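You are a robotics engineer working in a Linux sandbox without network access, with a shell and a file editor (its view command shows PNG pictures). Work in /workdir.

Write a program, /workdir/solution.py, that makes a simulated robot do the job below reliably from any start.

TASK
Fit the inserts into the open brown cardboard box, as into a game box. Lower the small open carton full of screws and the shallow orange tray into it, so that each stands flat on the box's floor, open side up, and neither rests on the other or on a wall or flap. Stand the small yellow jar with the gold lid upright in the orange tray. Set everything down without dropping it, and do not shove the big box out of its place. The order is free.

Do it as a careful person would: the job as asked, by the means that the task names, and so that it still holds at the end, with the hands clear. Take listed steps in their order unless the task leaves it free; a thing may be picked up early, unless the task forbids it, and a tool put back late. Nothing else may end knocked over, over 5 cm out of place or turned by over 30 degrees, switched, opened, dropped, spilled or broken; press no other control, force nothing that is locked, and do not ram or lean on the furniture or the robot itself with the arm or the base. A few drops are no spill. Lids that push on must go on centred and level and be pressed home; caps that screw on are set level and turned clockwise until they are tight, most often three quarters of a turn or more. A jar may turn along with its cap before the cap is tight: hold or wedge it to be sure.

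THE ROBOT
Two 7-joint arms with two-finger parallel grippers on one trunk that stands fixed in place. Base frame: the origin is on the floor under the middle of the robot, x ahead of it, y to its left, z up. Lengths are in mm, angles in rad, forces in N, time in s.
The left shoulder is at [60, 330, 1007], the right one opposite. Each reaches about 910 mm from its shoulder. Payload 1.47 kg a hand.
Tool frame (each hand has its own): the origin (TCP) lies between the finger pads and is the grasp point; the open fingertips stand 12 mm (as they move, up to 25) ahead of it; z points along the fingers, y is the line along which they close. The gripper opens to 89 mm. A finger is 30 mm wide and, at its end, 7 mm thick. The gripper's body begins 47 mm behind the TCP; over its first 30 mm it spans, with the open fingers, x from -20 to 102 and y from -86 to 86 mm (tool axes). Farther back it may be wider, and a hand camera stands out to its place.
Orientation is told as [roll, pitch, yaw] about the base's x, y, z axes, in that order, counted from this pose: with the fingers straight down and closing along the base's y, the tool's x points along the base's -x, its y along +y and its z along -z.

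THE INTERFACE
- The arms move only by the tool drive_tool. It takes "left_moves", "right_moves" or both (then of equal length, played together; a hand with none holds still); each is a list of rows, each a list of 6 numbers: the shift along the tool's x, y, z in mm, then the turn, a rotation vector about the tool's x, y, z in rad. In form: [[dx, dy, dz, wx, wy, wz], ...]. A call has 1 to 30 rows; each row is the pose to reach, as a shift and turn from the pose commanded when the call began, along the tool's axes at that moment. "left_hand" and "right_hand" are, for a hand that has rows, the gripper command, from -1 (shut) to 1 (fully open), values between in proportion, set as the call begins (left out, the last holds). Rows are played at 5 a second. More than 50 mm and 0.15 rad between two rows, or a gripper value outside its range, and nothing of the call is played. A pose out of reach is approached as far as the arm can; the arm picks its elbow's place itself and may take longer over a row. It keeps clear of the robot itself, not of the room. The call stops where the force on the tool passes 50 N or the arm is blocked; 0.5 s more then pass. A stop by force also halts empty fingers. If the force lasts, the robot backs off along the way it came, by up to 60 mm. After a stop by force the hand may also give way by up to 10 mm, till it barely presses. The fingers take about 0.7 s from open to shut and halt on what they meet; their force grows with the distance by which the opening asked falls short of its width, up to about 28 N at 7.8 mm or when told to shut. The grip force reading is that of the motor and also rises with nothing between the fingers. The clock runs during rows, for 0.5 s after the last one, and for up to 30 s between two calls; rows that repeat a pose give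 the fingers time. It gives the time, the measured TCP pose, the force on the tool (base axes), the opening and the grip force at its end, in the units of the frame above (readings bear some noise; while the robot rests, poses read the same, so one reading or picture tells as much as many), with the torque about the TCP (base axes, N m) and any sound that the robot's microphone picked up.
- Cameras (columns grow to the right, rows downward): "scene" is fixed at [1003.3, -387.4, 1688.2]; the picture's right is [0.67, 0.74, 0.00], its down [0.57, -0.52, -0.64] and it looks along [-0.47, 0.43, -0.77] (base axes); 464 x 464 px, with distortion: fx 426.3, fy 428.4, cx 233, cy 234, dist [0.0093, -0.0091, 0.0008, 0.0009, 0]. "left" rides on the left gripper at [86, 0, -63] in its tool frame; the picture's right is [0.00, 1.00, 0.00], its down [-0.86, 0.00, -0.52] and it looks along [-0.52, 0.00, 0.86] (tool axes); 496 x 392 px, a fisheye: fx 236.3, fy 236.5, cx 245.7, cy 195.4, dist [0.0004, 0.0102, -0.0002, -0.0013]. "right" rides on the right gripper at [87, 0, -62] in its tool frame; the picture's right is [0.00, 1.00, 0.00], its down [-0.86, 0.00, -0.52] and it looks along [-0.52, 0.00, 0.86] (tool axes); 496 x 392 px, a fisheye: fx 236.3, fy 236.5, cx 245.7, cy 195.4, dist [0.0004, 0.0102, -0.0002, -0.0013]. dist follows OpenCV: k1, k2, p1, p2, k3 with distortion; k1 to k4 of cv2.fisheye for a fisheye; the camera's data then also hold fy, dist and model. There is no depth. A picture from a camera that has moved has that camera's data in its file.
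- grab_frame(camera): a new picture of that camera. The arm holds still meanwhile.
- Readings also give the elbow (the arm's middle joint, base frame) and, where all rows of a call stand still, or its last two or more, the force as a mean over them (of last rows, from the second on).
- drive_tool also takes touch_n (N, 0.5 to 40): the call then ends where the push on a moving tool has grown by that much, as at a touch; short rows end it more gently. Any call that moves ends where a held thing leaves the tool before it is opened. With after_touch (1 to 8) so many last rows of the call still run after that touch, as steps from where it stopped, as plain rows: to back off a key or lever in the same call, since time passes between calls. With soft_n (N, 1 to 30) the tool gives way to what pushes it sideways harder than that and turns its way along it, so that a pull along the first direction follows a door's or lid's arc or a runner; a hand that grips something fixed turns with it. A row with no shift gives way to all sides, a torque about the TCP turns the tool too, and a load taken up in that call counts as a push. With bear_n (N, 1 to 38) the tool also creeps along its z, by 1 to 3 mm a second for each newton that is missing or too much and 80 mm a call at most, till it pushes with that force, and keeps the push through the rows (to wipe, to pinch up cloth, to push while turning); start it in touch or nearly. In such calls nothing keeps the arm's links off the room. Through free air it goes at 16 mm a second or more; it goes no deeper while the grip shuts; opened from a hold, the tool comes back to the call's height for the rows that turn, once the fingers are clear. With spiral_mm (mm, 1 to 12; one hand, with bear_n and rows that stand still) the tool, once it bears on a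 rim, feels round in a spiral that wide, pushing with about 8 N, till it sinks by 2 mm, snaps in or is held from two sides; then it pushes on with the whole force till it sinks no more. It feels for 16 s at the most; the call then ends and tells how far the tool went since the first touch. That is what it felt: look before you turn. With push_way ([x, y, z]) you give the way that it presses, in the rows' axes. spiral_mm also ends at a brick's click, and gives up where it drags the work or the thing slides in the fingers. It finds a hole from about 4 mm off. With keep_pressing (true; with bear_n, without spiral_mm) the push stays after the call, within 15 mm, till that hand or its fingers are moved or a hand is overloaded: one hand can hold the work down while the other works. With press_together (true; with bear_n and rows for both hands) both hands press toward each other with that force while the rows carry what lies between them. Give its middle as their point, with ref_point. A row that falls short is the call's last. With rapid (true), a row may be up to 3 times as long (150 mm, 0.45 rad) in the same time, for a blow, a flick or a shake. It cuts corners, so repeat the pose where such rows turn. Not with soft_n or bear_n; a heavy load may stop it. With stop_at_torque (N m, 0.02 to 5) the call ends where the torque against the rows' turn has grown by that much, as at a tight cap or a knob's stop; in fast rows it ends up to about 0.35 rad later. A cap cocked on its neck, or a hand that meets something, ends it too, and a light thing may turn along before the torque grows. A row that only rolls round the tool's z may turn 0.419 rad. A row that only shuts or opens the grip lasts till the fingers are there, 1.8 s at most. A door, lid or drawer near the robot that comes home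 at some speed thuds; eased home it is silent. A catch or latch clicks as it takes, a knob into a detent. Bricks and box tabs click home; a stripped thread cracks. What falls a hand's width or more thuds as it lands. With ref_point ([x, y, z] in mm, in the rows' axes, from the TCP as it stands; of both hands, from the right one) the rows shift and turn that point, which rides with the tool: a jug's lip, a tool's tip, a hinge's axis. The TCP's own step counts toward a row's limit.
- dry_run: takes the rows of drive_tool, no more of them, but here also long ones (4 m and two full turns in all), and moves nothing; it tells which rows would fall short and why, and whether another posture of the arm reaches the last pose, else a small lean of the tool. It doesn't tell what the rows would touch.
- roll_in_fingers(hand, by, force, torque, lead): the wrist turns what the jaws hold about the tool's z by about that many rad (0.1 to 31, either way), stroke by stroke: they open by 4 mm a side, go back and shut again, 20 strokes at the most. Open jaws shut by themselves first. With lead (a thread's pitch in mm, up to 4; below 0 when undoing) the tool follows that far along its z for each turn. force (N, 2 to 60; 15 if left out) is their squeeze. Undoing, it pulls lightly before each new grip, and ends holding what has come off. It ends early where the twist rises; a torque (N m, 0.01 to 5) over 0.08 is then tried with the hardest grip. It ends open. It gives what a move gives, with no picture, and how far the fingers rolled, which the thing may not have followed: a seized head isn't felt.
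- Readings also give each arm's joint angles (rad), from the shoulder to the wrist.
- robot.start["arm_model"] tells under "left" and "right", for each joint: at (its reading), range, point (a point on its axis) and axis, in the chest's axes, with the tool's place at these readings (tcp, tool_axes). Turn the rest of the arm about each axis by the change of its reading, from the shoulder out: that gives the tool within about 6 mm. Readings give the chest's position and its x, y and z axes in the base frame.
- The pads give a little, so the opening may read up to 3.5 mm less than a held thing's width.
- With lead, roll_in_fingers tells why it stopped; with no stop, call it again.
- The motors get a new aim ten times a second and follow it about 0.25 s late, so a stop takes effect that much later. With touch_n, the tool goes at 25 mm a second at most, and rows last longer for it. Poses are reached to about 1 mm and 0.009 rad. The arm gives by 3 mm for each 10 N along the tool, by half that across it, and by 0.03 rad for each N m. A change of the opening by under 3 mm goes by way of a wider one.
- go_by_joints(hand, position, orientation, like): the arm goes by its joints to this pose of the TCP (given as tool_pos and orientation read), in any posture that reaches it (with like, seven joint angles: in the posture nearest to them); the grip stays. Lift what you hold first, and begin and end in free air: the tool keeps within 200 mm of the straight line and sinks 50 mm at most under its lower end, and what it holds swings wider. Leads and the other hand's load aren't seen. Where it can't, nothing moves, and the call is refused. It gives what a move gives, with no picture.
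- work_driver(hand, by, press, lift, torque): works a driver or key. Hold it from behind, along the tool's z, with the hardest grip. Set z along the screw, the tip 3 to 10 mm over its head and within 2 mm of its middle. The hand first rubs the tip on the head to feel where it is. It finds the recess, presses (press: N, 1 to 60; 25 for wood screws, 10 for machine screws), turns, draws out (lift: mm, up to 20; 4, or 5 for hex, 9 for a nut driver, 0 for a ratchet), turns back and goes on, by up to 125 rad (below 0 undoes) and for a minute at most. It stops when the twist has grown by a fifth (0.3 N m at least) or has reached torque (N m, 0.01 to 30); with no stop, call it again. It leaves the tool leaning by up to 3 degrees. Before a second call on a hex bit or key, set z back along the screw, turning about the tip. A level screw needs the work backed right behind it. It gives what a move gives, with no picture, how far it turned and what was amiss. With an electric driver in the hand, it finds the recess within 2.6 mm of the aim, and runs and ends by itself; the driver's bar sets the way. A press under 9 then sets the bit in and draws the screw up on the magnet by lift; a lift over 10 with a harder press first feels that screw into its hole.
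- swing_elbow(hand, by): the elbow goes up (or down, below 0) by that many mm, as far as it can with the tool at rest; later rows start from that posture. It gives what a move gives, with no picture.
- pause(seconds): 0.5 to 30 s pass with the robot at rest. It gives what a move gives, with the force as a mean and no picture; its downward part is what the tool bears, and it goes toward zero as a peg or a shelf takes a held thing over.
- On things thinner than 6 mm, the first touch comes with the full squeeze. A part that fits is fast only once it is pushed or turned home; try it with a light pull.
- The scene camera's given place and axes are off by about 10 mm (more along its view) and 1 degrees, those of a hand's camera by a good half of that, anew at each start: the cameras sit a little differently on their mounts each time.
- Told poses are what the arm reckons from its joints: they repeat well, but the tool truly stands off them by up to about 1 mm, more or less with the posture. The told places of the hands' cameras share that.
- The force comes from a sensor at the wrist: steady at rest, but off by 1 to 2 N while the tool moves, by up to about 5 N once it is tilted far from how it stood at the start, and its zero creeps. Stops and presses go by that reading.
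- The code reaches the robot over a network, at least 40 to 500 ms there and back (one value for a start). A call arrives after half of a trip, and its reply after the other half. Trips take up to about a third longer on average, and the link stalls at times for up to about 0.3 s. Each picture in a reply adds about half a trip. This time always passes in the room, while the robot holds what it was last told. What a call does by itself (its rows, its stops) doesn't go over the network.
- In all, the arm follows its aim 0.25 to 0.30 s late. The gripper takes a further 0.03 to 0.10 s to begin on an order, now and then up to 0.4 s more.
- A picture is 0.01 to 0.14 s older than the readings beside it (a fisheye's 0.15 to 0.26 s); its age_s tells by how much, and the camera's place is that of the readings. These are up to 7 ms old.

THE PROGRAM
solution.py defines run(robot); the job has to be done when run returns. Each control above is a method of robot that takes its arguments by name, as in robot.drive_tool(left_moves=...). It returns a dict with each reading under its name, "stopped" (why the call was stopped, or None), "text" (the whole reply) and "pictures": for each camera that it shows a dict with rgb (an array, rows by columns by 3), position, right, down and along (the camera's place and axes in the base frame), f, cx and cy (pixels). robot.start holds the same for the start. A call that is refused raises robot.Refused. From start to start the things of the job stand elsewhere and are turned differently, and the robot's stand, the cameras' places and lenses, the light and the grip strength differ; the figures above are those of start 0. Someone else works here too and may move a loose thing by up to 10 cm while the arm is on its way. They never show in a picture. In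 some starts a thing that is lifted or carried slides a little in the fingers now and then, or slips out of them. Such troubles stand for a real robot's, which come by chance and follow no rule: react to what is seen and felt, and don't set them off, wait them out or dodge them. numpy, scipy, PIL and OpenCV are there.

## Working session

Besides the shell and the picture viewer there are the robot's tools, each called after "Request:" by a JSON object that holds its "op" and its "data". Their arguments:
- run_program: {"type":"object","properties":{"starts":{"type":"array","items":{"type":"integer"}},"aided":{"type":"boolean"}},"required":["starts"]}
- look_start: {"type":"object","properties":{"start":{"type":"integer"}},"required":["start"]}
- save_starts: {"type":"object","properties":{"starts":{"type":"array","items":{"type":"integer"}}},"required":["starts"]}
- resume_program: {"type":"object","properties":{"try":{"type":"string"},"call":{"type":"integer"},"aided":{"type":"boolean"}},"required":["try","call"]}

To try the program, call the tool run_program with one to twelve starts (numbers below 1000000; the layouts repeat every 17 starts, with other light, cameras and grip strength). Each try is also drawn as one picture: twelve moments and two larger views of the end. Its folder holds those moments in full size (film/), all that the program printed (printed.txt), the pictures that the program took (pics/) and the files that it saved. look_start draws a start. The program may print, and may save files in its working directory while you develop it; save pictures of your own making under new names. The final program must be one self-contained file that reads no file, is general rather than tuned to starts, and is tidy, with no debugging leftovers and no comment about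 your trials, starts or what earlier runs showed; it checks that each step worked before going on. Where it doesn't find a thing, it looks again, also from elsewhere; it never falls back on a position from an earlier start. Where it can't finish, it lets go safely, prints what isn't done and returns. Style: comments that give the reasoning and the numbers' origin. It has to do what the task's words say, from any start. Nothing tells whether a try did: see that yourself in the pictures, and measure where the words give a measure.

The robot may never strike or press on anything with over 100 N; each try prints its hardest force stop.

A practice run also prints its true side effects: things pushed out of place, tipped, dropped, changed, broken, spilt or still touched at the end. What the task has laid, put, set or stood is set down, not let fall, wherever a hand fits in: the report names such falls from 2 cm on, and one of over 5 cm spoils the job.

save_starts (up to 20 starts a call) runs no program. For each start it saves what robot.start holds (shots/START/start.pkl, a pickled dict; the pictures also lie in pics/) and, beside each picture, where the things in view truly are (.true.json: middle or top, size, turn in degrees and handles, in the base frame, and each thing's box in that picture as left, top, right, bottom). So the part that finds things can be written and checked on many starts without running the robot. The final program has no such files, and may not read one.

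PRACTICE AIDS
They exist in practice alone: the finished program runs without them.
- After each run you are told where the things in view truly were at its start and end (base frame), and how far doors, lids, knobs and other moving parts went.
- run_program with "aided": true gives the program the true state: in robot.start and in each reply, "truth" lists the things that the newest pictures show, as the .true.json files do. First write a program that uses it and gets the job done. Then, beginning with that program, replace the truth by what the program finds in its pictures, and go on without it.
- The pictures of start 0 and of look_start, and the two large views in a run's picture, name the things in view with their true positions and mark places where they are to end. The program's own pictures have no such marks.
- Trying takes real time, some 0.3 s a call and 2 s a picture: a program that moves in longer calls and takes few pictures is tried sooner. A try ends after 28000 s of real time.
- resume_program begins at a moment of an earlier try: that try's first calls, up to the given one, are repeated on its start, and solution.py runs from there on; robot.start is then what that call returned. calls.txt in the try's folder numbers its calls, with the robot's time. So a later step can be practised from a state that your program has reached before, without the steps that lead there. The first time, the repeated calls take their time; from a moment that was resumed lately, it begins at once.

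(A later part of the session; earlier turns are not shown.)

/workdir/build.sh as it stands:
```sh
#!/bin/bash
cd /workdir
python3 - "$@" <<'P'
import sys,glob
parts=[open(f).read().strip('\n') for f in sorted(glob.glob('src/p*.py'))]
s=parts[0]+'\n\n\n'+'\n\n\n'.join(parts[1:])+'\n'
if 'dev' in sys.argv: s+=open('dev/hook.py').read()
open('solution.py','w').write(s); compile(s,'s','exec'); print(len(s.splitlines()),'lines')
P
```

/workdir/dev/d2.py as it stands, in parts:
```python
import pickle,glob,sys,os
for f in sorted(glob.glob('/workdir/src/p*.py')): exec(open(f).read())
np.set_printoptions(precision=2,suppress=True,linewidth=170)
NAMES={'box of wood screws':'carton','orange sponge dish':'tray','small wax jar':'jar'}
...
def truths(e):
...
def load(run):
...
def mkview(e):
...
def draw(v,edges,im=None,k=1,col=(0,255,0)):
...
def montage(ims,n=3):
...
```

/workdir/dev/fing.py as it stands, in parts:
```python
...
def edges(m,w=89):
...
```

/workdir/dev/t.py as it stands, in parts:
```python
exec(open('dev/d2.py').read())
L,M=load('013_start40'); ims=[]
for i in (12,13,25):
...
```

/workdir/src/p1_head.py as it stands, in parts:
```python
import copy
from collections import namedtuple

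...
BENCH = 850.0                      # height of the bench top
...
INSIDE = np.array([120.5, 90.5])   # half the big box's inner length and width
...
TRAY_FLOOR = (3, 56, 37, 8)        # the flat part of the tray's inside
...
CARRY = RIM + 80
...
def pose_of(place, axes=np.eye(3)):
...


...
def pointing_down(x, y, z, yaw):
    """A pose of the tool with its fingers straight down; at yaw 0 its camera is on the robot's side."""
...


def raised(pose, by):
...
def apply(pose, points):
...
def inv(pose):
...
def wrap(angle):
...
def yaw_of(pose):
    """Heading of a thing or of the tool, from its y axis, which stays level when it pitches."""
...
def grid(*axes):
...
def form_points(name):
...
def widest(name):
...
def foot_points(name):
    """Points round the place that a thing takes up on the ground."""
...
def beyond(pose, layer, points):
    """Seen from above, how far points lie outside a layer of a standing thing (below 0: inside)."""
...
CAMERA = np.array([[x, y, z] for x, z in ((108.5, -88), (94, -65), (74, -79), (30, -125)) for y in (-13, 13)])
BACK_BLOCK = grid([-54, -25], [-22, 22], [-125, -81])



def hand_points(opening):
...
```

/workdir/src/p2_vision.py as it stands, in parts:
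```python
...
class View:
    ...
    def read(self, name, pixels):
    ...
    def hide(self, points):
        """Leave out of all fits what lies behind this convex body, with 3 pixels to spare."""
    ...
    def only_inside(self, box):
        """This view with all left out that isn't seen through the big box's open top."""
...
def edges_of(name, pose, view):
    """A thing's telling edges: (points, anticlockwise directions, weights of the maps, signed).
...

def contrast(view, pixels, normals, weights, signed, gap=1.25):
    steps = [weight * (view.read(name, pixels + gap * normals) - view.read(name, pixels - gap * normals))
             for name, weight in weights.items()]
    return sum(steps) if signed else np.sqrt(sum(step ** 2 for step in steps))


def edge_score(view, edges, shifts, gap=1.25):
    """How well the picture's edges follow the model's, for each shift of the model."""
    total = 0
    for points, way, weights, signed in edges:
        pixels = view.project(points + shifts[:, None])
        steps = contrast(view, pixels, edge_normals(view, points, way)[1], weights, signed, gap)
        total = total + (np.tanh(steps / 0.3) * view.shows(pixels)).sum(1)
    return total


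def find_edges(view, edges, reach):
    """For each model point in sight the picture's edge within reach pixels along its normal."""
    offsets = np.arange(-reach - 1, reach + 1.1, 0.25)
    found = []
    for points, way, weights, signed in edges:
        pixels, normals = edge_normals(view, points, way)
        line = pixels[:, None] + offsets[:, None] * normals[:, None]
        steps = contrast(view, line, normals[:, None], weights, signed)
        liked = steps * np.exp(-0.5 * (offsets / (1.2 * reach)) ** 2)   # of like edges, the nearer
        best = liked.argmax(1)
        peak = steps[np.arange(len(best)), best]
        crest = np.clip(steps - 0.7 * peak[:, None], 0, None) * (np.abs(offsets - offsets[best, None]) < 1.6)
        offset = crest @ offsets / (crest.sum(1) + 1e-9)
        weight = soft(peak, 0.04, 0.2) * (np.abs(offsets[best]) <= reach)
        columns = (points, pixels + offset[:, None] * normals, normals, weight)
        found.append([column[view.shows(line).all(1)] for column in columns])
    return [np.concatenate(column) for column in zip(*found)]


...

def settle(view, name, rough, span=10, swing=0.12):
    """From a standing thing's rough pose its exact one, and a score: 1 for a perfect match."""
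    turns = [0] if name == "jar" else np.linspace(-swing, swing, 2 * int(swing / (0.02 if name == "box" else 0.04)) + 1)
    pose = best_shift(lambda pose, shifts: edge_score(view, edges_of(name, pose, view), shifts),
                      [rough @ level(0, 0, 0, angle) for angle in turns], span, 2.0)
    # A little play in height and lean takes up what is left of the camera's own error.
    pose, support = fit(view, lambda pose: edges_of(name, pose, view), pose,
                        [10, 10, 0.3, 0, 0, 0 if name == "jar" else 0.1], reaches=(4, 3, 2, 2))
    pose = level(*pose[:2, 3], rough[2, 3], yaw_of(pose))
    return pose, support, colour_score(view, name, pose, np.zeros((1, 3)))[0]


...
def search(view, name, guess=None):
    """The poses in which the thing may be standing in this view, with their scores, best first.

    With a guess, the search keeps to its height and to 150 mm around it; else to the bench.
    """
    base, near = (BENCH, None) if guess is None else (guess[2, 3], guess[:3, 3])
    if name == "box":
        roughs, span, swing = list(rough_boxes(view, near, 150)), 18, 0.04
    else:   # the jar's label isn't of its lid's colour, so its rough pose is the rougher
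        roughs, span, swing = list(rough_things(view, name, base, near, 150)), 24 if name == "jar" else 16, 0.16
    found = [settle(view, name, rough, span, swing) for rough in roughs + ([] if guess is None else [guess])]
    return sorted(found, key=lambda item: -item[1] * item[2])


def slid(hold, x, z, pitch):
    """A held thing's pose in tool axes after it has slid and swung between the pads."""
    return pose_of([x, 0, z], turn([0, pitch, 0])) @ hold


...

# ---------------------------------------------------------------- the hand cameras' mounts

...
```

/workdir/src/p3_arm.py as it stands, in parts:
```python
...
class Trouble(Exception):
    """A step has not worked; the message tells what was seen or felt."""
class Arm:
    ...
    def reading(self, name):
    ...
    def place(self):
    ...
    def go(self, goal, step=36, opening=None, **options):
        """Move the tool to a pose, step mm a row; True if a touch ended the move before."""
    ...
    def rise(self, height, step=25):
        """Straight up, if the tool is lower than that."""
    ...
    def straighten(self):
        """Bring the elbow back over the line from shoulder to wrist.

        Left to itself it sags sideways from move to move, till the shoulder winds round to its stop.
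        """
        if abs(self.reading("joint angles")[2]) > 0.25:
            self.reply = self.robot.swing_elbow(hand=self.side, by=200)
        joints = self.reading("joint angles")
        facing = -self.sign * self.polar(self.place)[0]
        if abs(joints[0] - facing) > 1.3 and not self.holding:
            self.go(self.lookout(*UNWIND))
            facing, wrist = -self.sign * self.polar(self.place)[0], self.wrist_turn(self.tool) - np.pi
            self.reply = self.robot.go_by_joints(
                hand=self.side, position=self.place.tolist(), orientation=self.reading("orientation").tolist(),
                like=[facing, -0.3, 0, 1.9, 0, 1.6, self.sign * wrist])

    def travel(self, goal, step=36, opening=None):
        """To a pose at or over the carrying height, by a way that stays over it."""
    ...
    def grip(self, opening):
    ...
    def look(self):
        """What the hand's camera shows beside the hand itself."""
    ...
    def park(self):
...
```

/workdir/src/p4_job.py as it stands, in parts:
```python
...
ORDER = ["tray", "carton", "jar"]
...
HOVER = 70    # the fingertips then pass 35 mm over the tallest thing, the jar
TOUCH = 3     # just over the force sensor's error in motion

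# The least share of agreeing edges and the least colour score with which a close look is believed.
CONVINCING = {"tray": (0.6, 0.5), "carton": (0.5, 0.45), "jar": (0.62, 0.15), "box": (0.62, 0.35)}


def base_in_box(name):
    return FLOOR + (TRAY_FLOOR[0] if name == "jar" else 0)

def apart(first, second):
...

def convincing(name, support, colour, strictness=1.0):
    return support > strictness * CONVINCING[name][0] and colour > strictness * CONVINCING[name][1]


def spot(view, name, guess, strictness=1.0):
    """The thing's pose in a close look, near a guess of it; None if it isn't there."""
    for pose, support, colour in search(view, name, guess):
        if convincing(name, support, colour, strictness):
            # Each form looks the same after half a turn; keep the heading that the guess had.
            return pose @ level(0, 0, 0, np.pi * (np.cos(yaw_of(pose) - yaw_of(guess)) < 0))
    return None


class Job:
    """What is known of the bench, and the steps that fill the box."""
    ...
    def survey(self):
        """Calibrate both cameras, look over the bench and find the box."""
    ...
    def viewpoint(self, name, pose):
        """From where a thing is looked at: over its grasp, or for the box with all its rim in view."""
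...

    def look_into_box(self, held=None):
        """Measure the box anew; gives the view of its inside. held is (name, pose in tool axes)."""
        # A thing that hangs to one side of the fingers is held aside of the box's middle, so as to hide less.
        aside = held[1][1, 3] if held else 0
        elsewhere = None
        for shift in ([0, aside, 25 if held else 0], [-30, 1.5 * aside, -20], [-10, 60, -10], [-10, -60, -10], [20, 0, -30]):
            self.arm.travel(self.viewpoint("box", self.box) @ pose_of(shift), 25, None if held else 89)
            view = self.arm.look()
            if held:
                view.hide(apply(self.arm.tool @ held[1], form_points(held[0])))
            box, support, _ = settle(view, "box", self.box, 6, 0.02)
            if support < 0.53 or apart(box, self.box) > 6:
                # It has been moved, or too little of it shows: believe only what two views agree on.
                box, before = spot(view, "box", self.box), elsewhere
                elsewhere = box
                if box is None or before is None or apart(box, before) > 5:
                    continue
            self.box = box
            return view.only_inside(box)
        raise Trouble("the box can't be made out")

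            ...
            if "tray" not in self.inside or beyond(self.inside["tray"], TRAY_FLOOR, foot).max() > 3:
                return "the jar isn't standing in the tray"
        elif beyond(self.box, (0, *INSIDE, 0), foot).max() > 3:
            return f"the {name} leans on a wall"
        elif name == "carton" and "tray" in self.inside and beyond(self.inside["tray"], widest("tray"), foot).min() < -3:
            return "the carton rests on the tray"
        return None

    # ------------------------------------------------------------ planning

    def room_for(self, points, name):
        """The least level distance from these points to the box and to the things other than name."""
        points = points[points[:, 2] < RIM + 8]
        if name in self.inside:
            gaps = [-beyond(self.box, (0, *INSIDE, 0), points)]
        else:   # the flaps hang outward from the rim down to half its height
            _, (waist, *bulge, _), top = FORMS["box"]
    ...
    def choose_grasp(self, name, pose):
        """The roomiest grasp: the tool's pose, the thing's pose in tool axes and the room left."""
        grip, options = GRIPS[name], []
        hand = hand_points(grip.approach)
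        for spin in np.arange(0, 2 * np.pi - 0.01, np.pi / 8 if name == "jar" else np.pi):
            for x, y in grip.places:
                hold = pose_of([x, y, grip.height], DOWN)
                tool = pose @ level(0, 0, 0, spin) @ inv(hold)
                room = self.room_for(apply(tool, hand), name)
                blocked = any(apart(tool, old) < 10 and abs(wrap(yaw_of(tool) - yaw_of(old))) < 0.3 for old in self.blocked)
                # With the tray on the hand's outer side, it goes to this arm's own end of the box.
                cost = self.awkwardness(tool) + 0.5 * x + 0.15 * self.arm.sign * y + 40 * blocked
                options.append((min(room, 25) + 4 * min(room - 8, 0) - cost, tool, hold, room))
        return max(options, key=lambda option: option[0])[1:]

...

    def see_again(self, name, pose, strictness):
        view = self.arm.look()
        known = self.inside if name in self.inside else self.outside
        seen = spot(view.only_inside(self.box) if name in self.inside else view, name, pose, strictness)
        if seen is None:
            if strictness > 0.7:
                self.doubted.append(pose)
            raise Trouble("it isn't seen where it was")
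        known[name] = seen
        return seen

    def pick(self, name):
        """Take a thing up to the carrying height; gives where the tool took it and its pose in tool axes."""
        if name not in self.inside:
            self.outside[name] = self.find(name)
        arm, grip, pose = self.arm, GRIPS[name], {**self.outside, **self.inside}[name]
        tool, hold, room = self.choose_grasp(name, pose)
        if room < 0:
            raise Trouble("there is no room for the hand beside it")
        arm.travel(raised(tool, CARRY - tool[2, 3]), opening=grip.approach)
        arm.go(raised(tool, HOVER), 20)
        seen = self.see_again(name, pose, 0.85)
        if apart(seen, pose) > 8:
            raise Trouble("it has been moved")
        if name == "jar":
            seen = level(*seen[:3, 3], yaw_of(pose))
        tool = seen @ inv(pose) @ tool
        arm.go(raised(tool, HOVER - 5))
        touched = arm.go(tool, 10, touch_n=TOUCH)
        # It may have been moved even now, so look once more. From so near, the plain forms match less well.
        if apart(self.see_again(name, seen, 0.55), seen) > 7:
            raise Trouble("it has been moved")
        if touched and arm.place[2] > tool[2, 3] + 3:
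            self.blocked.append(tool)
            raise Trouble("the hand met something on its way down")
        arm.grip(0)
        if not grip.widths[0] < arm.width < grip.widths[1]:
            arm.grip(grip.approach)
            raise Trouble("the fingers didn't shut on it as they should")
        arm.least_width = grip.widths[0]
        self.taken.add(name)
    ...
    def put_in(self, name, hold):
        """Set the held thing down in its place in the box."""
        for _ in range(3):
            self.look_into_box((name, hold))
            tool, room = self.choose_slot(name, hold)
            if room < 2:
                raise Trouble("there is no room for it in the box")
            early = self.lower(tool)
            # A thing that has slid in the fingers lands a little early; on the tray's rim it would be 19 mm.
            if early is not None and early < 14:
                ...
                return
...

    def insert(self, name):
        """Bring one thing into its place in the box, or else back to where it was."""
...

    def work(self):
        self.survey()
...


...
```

```bash
cd /workdir && python3 - <<'P'
exec(open('/workdir/dev/d2.py').read())
import json
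for s in range(17):
    things={}
    for f in glob.glob(f'shots/{s}/pics/*.true.json'):
        for x in json.load(open(f))['things']:
            if 'centre' in x: things[x['name']]=x
    T=truths({'truth':list(things.values())})
    o=[]
    for n in ('box','tray','carton','jar'):
        if n in T:
            o.append(f"{n} {T[n][:2,3].round()} {np.degrees(yaw_of(T[n])):.0f}")
            if n!='box' and 'box' in T:
                o[-1]+=f" gap {beyond(T['box'],(0,143,113,30),apply(T[n],foot_points(n))).min():.0f}"
    print(s,' | '.join(o), [(k[:10],v['centre'][:2]) for k,v in things.items() if k not in NAMES and k not in('open cardboard box','wax jar lid','brass hub cover')])
P
```

```text
0 box [546.  71.] 85 | tray [ 605. -302.] 170 gap 177 | carton [675. 423.] -135 gap 157 | jar [ 550. -410.] -90 gap 314 []
1 box [551. 108.] 99 | tray [ 521. -222.] 35 gap 117 | carton [707. 536.] -23 gap 251 | jar [ 550. -360.] -90 gap 298 []
2 box [300.  50.] -90 | tray [ 254. -216.] 150 gap 59 | carton [465. 442.] -89 gap 200 | jar [ 250. -410.] -90 gap 295 [('lamp arm', [458.0, -183.0]), ('nail', [520.0, 160.0]), ('solid wire', [611.0, -300.0]), ("red wire's", [566.0, -290.0]), ('knurled br', [440.0, -420.0]), ('pine block', [520.0, 160.0]), ("blue wire'", [611.0, -300.0])]
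3 box [263.  43.] -97 | tray [ 298. -298.] -136 gap 119 | carton [241. 460.] 9 gap 224 | jar [ 250. -410.] -90 gap 286 [('nail', [520.0, 160.0]), ('pine block', [520.0, 160.0]), ('lamp arm', [458.0, -183.0]), ('knurled br', [440.0, -420.0]), ('cross scre', [640.0, 110.0]), ('patched bo', [620.0, -100.0]), ('solid wire', [566.0, -290.0])]
4 box [600. 100.] -90 | tray [ 592. -235.] 153 gap 130 | carton [683. 556.] -171 gap 272 | jar [ 550. -360.] -90 gap 295 []
5 box [600.  50.] -90 | tray [ 642. -257.] -81 gap 99 | carton [589. 298.] -132 gap 44 | jar [ 550. -410.] -90 gap 295 [('lamp arm', [758.0, -183.0])]
6 box [581. 119.] 90 | tray [ 612. -263.] -45 gap 168 | carton [697. 441.] -30 gap 136 | jar [ 550. -410.] -90 gap 364 []
7 box [600.  50.] -90 | tray [ 537. -314.] -3 gap 177 | carton [630. 362.] -126 gap 107 | jar [ 550. -410.] -90 gap 295 []
8 box [558.  32.] 88 | tray [ 518. -195.] 85 gap 22 | carton [759. 401.] 126 gap 200 | jar [ 550. -460.] -90 gap 327 [('lamp arm', [758.0, -233.0])]
9 box [305.  26.] -91 | tray [ 255. -278.] 125 gap 90 | carton [236. 412.] 81 gap 184 | jar [ 300. -460.] -90 gap 321 [('pine block', [570.0, 110.0]), ('lamp arm', [508.0, -233.0]), ('cross scre', [690.0, 60.0]), ('patched bo', [670.0, -150.0]), ('knurled br', [490.0, -470.0])]
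10 box [600.   0.] -90 | tray [ 554. -374.] 175 gap 185 | carton [731. 426.] -110 gap 228 | jar [ 550. -460.] -90 gap 295 []
11 box [600.  50.] -90 | tray [ 596. -232.] -50 gap 68 | carton [643. 452.] -169 gap 217 | jar [ 550. -410.] -90 gap 295 [('lamp arm', [758.0, -183.0])]
12 box [600.  50.] -90 | tray [ 524. -264.] 10 gap 121 | carton [644. 460.] -47 gap 207 | jar [ 550. -410.] -90 gap 295 []
13 box [600.  50.] -90 | tray [ 622. -172.] -23 gap 19 | carton [683. 390.] 67 gap 135 | jar [ 550. -410.] -90 gap 295 []
14 box [562. 112.] -93 | tray [ 556. -293.] 138 gap 193 | carton [663. 433.] 87 gap 128 | jar [ 550. -410.] -90 gap 357 []
15 box [580.  23.] -92 | tray [ 653. -293.] 95 gap 107 | carton [646. 285.] 110 gap 60 | jar [ 550. -410.] -90 gap 269 []
16 box [600.   0.] -90 | tray [ 550. -227.] -153 gap 21 | carton [753. 380.] -142 gap 184 | jar [ 550. -460.] -90 gap 295 []
```

```bash
cd /workdir && cp -r src dev/src_before_cleanup && python3 - <<'P'
import re
def sub(path, old, new):
    s=open(path).read()
    assert s.count(old)==1, (path, old[:60], s.count(old))
    open(path,'w').write(s.replace(old,new))
H,V,A,J=['src/'+n for n in ('p1_head.py','p2_vision.py','p3_arm.py','p4_job.py')]

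# ---- head
sub(H,'import copy\n','''"""Fit the screw carton and the orange tray into the cardboard box, and stand the jar in the tray.

The box is deep and leaves the hand only about 10 mm a side, so all rests on close looks by the hand
cameras. Each camera is first calibrated on its own fingers. A thing is found by its colour, and then
measured by fitting a model of its form to the picture's edges. It is seen again just before the
fingers shut, the box is measured again before each descent, the descent ends by touch, and a last
look into the box tells whether the thing stands as asked. A step that fails is taken back and redone.
"""

import contextlib
import copy
''')
sub(H,'''BACK_BLOCK = grid([-54, -25], [-22, 22], [-125, -81])


''','''BACK_BLOCK = grid([-54, -25], [-22, 22], [-125, -81])

''')

# ---- vision
s=open(V).read()
a=s.index('def slid(hold'); b=s.index('# ---------------------------------------------------------------- the hand cameras')
s=s[:a]+s[b:]
open(V,'w').write(s)
sub(V,'''def contrast(view, pixels, normals, weights, signed, gap=1.25):
    steps = [weight * (view.read(name, pixels + gap * normals) - view.read(name, pixels - gap * normals))
''','''def contrast(view, pixels, normals, weights, signed):
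    """The step in the maps across an edge, over the 2.5 pixels that a blurred edge is wide."""
    steps = [weight * (view.read(name, pixels + 1.25 * normals) - view.read(name, pixels - 1.25 * normals))
''')
sub(V,'def edge_score(view, edges, shifts, gap=1.25):','def edge_score(view, edges, shifts):')
sub(V,'weights, signed, gap)','weights, signed)')

# ---- arm
sub(A,'''            self.reply = self.robot.go_by_joints(
                hand=self.side, position=self.place.tolist(), orientation=self.reading("orientation").tolist(),
                like=[facing, -0.3, 0, 1.9, 0, 1.6, self.sign * wrist])
''','''            with contextlib.suppress(self.robot.Refused):   # then the posture has to do as it is
                self.reply = self.robot.go_by_joints(
                    hand=self.side, position=self.place.tolist(), orientation=self.reading("orientation").tolist(),
                    like=[facing, -0.3, 0, 1.9, 0, 1.6, self.sign * wrist])
''')

# ---- job
sub(J,'''# The least share of agreeing edges and the least colour score with which a close look is believed.
CONVINCING = {"tray": (0.6, 0.5), "carton": (0.5, 0.45), "jar": (0.62, 0.15), "box": (0.62, 0.35)}
''','''# The least share of agreeing edges and the least colour score with which a close look is believed.
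CONVINCING = {"tray": (0.6, 0.5), "carton": (0.5, 0.45), "jar": (0.62, 0.15), "box": (0.62, 0.35)}
# The shares of those that are asked from the hover and from the grasp: the nearer the camera,
# the more the fingers hide and the less well the plain forms match.
AT_HOVER, AT_GRASP = (0.85, 0.85), (0.55, 0.25)
''')
sub(J,'''def convincing(name, support, colour, strictness=1.0):
    return support > strictness * CONVINCING[name][0] and colour > strictness * CONVINCING[name][1]


def spot(view, name, guess, strictness=1.0):
    """The thing's pose in a close look, near a guess of it; None if it isn't there."""
    for pose, support, colour in search(view, name, guess):
        if convincing(name, support, colour, strictness):
''','''def spot(view, name, guess, strictness=1.0):
    """The thing's pose in a close look, near a guess of it; None if it isn't there."""
    for pose, *scores in search(view, name, guess):
        if np.all(scores > np.multiply(strictness, CONVINCING[name])):
''')
s=open(J).read()
a=s.index('    def look_into_box('); b=s.index('    # ------------------------------------------------------------ planning')
s=s[:a]+'''    def views_into_box(self, held=None):
        """Views of the box's inside, from one place after another; each measures the box anew.

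        held is the name of a thing in the hand and its pose in tool axes.
        """
        # A thing that hangs to one side of the fingers is held aside of the box's middle, so as to hide less.
        aside = held[1][1, 3] if held else 0
        shifts = [0, aside, 25 if held else 0], [-30, 1.5 * aside, -20], [-10, 60, -10], [-10, -60, -10], [20, 0, -30]
        elsewhere, made_out = None, False
        for shift in shifts:
            self.arm.travel(self.viewpoint("box", self.box) @ pose_of(shift), 25, None if held else 89)
            view = self.arm.look()
            if held:
                view.hide(apply(self.arm.tool @ held[1], form_points(held[0])))
            box, support, _ = settle(view, "box", self.box, 6, 0.02)
            if support < 0.53 or apart(box, self.box) > 6:
                # It has been moved, or too little of it shows: believe only what two views agree on.
                # Part of the rim also fits a box that is turned by a quarter.
                box, before = spot(view, "box", self.box), elsewhere
                elsewhere = box
                if box is None or before is None or apart(box, before) > 5 or turned(box, self.box) > 0.8:
                    continue
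            self.inside = {name: box @ inv(self.box) @ pose for name, pose in self.inside.items()}
            self.box, made_out = box, True
            yield view.only_inside(box)
        if not made_out:
            raise Trouble("the box can't be made out")

    def inspect(self):
        """With an empty hand, see what stands in the box; what should be there gets more looks."""
        seen = set()
        for view in self.views_into_box():
            for name in reversed(ORDER):   # the taller things hide parts of the tray
                if name in self.taken - seen:
                    pose = spot(view, name, self.inside.get(name, raised(self.box, base_in_box(name) - BENCH)))
                    if pose is not None:
                        self.inside[name] = pose
                        seen.add(name)
                if name in seen:
                    view.hide(apply(self.inside[name], form_points(name)))
            if seen == set(self.inside):
                break
        self.inside = {name: self.inside[name] for name in seen}

    def fault(self, name):
        """What is wrong with a thing as last seen; None if it stands as asked. 3 mm are measuring error."""
        if name not in self.inside:
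            return f"the {name} isn't seen standing in the box"
        foot, tray = apply(self.inside[name], foot_points(name)), self.inside.get("tray")
        if name == "jar" and (tray is None or beyond(tray, TRAY_FLOOR, foot).max() > 3):
            return "the jar isn't standing in the tray"
        if beyond(self.box, (0, *INSIDE, 0), foot).max() > 3:
            return f"the {name} leans on a wall"
        if name == "carton" and tray is not None and beyond(tray, widest("tray"), foot).min() < -3:
            return "the carton rests on the tray"
        if name == "tray" and len(self.inside) == 1 and np.abs(apply(inv(self.box), foot)[:, 0]).min() < 10:
            return "the tray takes up the middle of the box, which the carton needs"
        return None

'''+s[b:]
a=s.index('    def see_again('); b=s.index('    def pick(')
s=s[:a]+'''    def see_again(self, name, pose, strictness):
        """Make sure from where the hand is that the thing still stands at this pose; gives its pose."""
        view = self.arm.look()
        known = self.inside if name in self.inside else self.outside
        seen = spot(view.only_inside(self.box) if name in self.inside else view, name, pose, strictness)
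        if seen is None:
            self.doubted.append(pose)
            raise Trouble("it isn't seen where it was")
        known[name] = seen
        if apart(seen, pose) > 7:   # about the play that the open fingers have round the carton
            raise Trouble("it has been moved")
        return seen

'''+s[b:]
open(J,'w').write(s)
sub(J,'''def spot(view''','''def turned(first, second):
    return abs(wrap(yaw_of(first) - yaw_of(second)))


def spot(view''')
sub(J,'np.pi * (np.cos(yaw_of(pose) - yaw_of(guess)) < 0))','np.pi * (turned(pose, guess) > np.pi / 2))')
sub(J,'abs(wrap(yaw_of(tool) - yaw_of(old))) < 0.3','turned(tool, old) < 0.3')
sub(J,'''        seen = self.see_again(name, pose, 0.85)
        if apart(seen, pose) > 8:
            raise Trouble("it has been moved")
        if name == "jar":
''','''        seen = self.see_again(name, pose, AT_HOVER)
        if name == "jar":   # it is round, so its heading means nothing
''')
sub(J,'''        # It may have been moved even now, so look once more. From so near, the plain forms match less well.
        if apart(self.see_again(name, seen, 0.55), seen) > 7:
            raise Trouble("it has been moved")
''','''        self.see_again(name, seen, AT_GRASP)   # it may have been moved even now
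''')
sub(J,'            self.look_into_box((name, hold))\n','            next(self.views_into_box((name, hold)))\n')
s=open(J).read()
a=s.index('    def work(self):')
s=s[:a]+'''    def next_thing(self, tries):
        """The first thing that isn't in its place yet and may be tried; None if there is none."""
        # The jar needs the tray in its place, and the tray can't be lifted with the jar in it.
        barred = {"jar": self.fault("tray"), "tray": not self.fault("jar")}
        return next((name for name in ORDER if self.fault(name) and tries[name] < TRIES and not barred.get(name)), None)

    def work(self):
        self.survey()
        tries = dict.fromkeys(ORDER, 0)
        while name := self.next_thing(tries):
            tries[name] += 1
            try:
                self.insert(name)
            except Trouble as trouble:
                if self.arm.holding:
                    raise
                print(f"{name}: {trouble}")
                self.arm.rise(CARRY, 15)
            if name in self.taken:
                self.inspect()

    def clear_hands(self):
        """Set down what may still be held on whatever is under it, and draw the hand back."""
        arm = self.arm
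        if arm.holding:
            arm.go(pointing_down(*arm.place[:2], BENCH + 25, yaw_of(arm.tool)), 3, touch_n=TOUCH)
            arm.grip(min(arm.width + 12, 89))
        arm.park()


def run(robot):
    job = Job(robot)
    for step in (job.work, job.clear_hands):
        try:
            step()
        except (Trouble, robot.Refused) as trouble:
            print(f"Giving up: {trouble}")
    faults = list(filter(None, map(job.fault, ORDER)))
    print("Not done: " + "; ".join(faults) if faults else "Done: carton and tray stand in the box, the jar in the tray.")
'''
open(J,'w').write(s)
sub(J,'''TOUCH = 3     # just over the force sensor's error in motion
''','''TOUCH = 3     # just over the force sensor's error in motion
TRIES = 6     # for each thing
''')
P
./build.sh dev; python3 --version; python3 -m pyflakes solution.py 2>/dev/null | head
```

```text
1163 lines
Python 3.13.15
```

```bash
cd /workdir && cat > dev/t_grasp.py <<'P'
exec(open('/workdir/dev/d2.py').read())
from multiprocessing import Pool
def job(run):
    try: L,M=load(run)
    except Exception as e: return []
    out=[]
    for i,e in enumerate(L):
        if 'see_again' in e['tag'] and e['spots'] and e['tool'][2,3]<925:
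            n,g,p=e['spots'][0]; T=truths(e)
            v=mkview(e); f=search(v,n,g); q=spot(v,n,g,AT_GRASP)
            truly=apart(T[n],g) if n in T else -1
            out.append((run[-11:],i,n,round(truly,1),None if q is None else round(apart(q,g),1),np.array(f[0][1:])))
    return out
if __name__=='__main__':
    with Pool(2) as P:
        R=sum(P.map(job,sorted(sum((glob.glob(f'/workdir/runs/{a}_start*') for a in sys.argv[1:]),[]))),[])
    for r in R:
        if r[3]>3 or r[3]<0 or r[4] is None or r[4]>3: print(*r)
    for n in ORDER:
        a=np.array([r[5] for r in R if r[2]==n and 0<=r[3]<3]); print(n,len(a),a.min(0),np.median(a,0))
P
OMP_NUM_THREADS=1 python3 dev/t_grasp.py 007 008 009 010 011 012 013
```

```text
/007_start0 7 tray 2.3 4.4 [0.75 0.93]
007_start10 7 tray 57.6 59.8 [0.85 0.98]
007_start12 7 tray 89.0 87.8 [0.82 0.83]
008_start18 8 tray 60.1 58.4 [0.95 1.  ]
008_start19 7 tray 59.4 59.1 [0.81 0.72]
008_start21 7 tray 71.9 72.4 [0.89 0.98]
008_start25 8 tray 3.3 3.8 [0.86 0.99]
008_start36 7 tray 86.5 88.0 [0.91 0.9 ]
008_start37 7 tray 1.8 3.5 [0.72 0.93]
008_start37 13 carton 1.3 8.5 [0.32 0.37]
013_start38 7 tray 86.7 89.3 [0.72 0.97]
tray 32 [0.72 0.89] [0.84 0.99]
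carton 38 [0.32 0.23] [0.57 0.56]
jar 33 [0.58 0.53] [0.83 0.61]
```

```bash
cd /workdir && cat > dev/t1.py <<'P'
exec(open('/workdir/dev/d2.py').read())
ims=[]
for run,i in [('008_start37',13),('013_start40',13)]:
    L,M=load(run); e=L[i]; n,g,p=e['spots'][0]; v=mkview(e)
    f=search(v,n,g)
    for q,s,c in f: print(run,round(apart(q,g),1),round(s,2),round(c,2))
    im=draw(v,edges_of(n,f[0][0],v),k=1.5); im=draw(v,edges_of(n,truths(e)[n],v),im,k=1.5,col=(0,0,255)); ims.append(im)
montage(ims,2)
P
python3 dev/t1.py
```

```text
008_start37 8.5 0.32 0.37
008_start37 8.5 0.32 0.36
008_start37 142.4 0.08 0.24
008_start37 149.1 0.03 0.21
008_start37 147.9 0.03 0.12
013_start40 1.4 0.47 0.24
013_start40 18.3 0.17 0.22
013_start40 167.2 0.06 0.16
013_start40 158.1 0.0 0.13
```

View /workdir/dev/v.png

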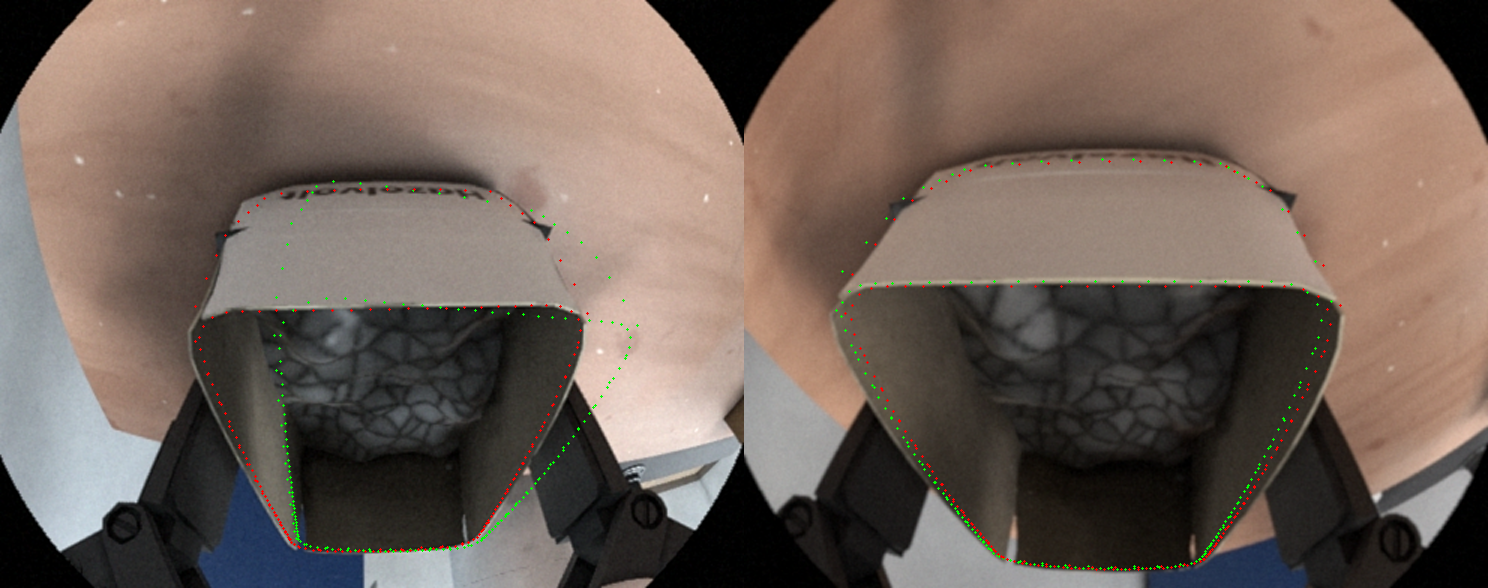

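```bash
cd /workdir && cat > dev/ed.py <<'P'
def sub(path, old, new):
    s=open(path).read()
    assert s.count(old)==1, (path, old[:60], s.count(old))
    open(path,'w').write(s.replace(old,new))
H,V,A,J=['/workdir/src/'+n for n in ('p1_head.py','p2_vision.py','p3_arm.py','p4_job.py')]
P
python3 - <<'P'
exec(open('/workdir/dev/ed.py').read())
sub(V,'for angle in turns], span, 2.0)','for angle in turns], span, min(2, span / 6))')
sub(V,'def settle(view, name, rough, span=10, swing=0.12):\n    """From a standing thing\'s rough pose its exact one, and a score: 1 for a perfect match."""',
 'def settle(view, name, rough, span, swing):\n    """A standing thing\'s exact pose within span and swing of a rough one, with its edge and colour scores."""')
sub(V,'''    found = [settle(view, name, rough, span, swing) for rough in roughs + ([] if guess is None else [guess])]
''','''    found = [settle(view, name, rough, span, swing) for rough in roughs]
    if guess is not None:   # also in finer steps, since from near a millimetre is several pixels
        found += [settle(view, name, guess, span, swing), settle(view, name, guess, 3, 0.04)]
''')
sub(J,'''        if apart(seen, pose) > 7:   # about the play that the open fingers have round the carton
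''','''        if apart(seen, pose) > 9:   # the play that the open fingers have round the carton
''')
P
OMP_NUM_THREADS=1 python3 dev/t_grasp.py 007 008 009 010 011 012 013
```

```text
007_start10 7 tray 57.6 59.8 [0.85 0.98]
007_start12 7 tray 89.0 87.8 [0.82 0.83]
008_start18 8 tray 60.1 58.4 [0.95 1.  ]
008_start19 7 tray 59.4 59.1 [0.81 0.72]
008_start21 7 tray 71.9 72.4 [0.89 0.98]
008_start25 8 tray 3.3 3.8 [0.86 0.99]
008_start33 7 tray 2.0 3.1 [0.9  0.98]
008_start36 7 tray 86.5 88.0 [0.91 0.9 ]
013_start38 7 tray 86.7 89.3 [0.72 0.97]
tray 32 [0.76 0.89] [0.86 0.99]
carton 38 [0.44 0.23] [0.57 0.55]
jar 33 [0.65 0.53] [0.83 0.6 ]
```

```bash
cd /workdir && ./build.sh dev
```

```text
1165 lines
```

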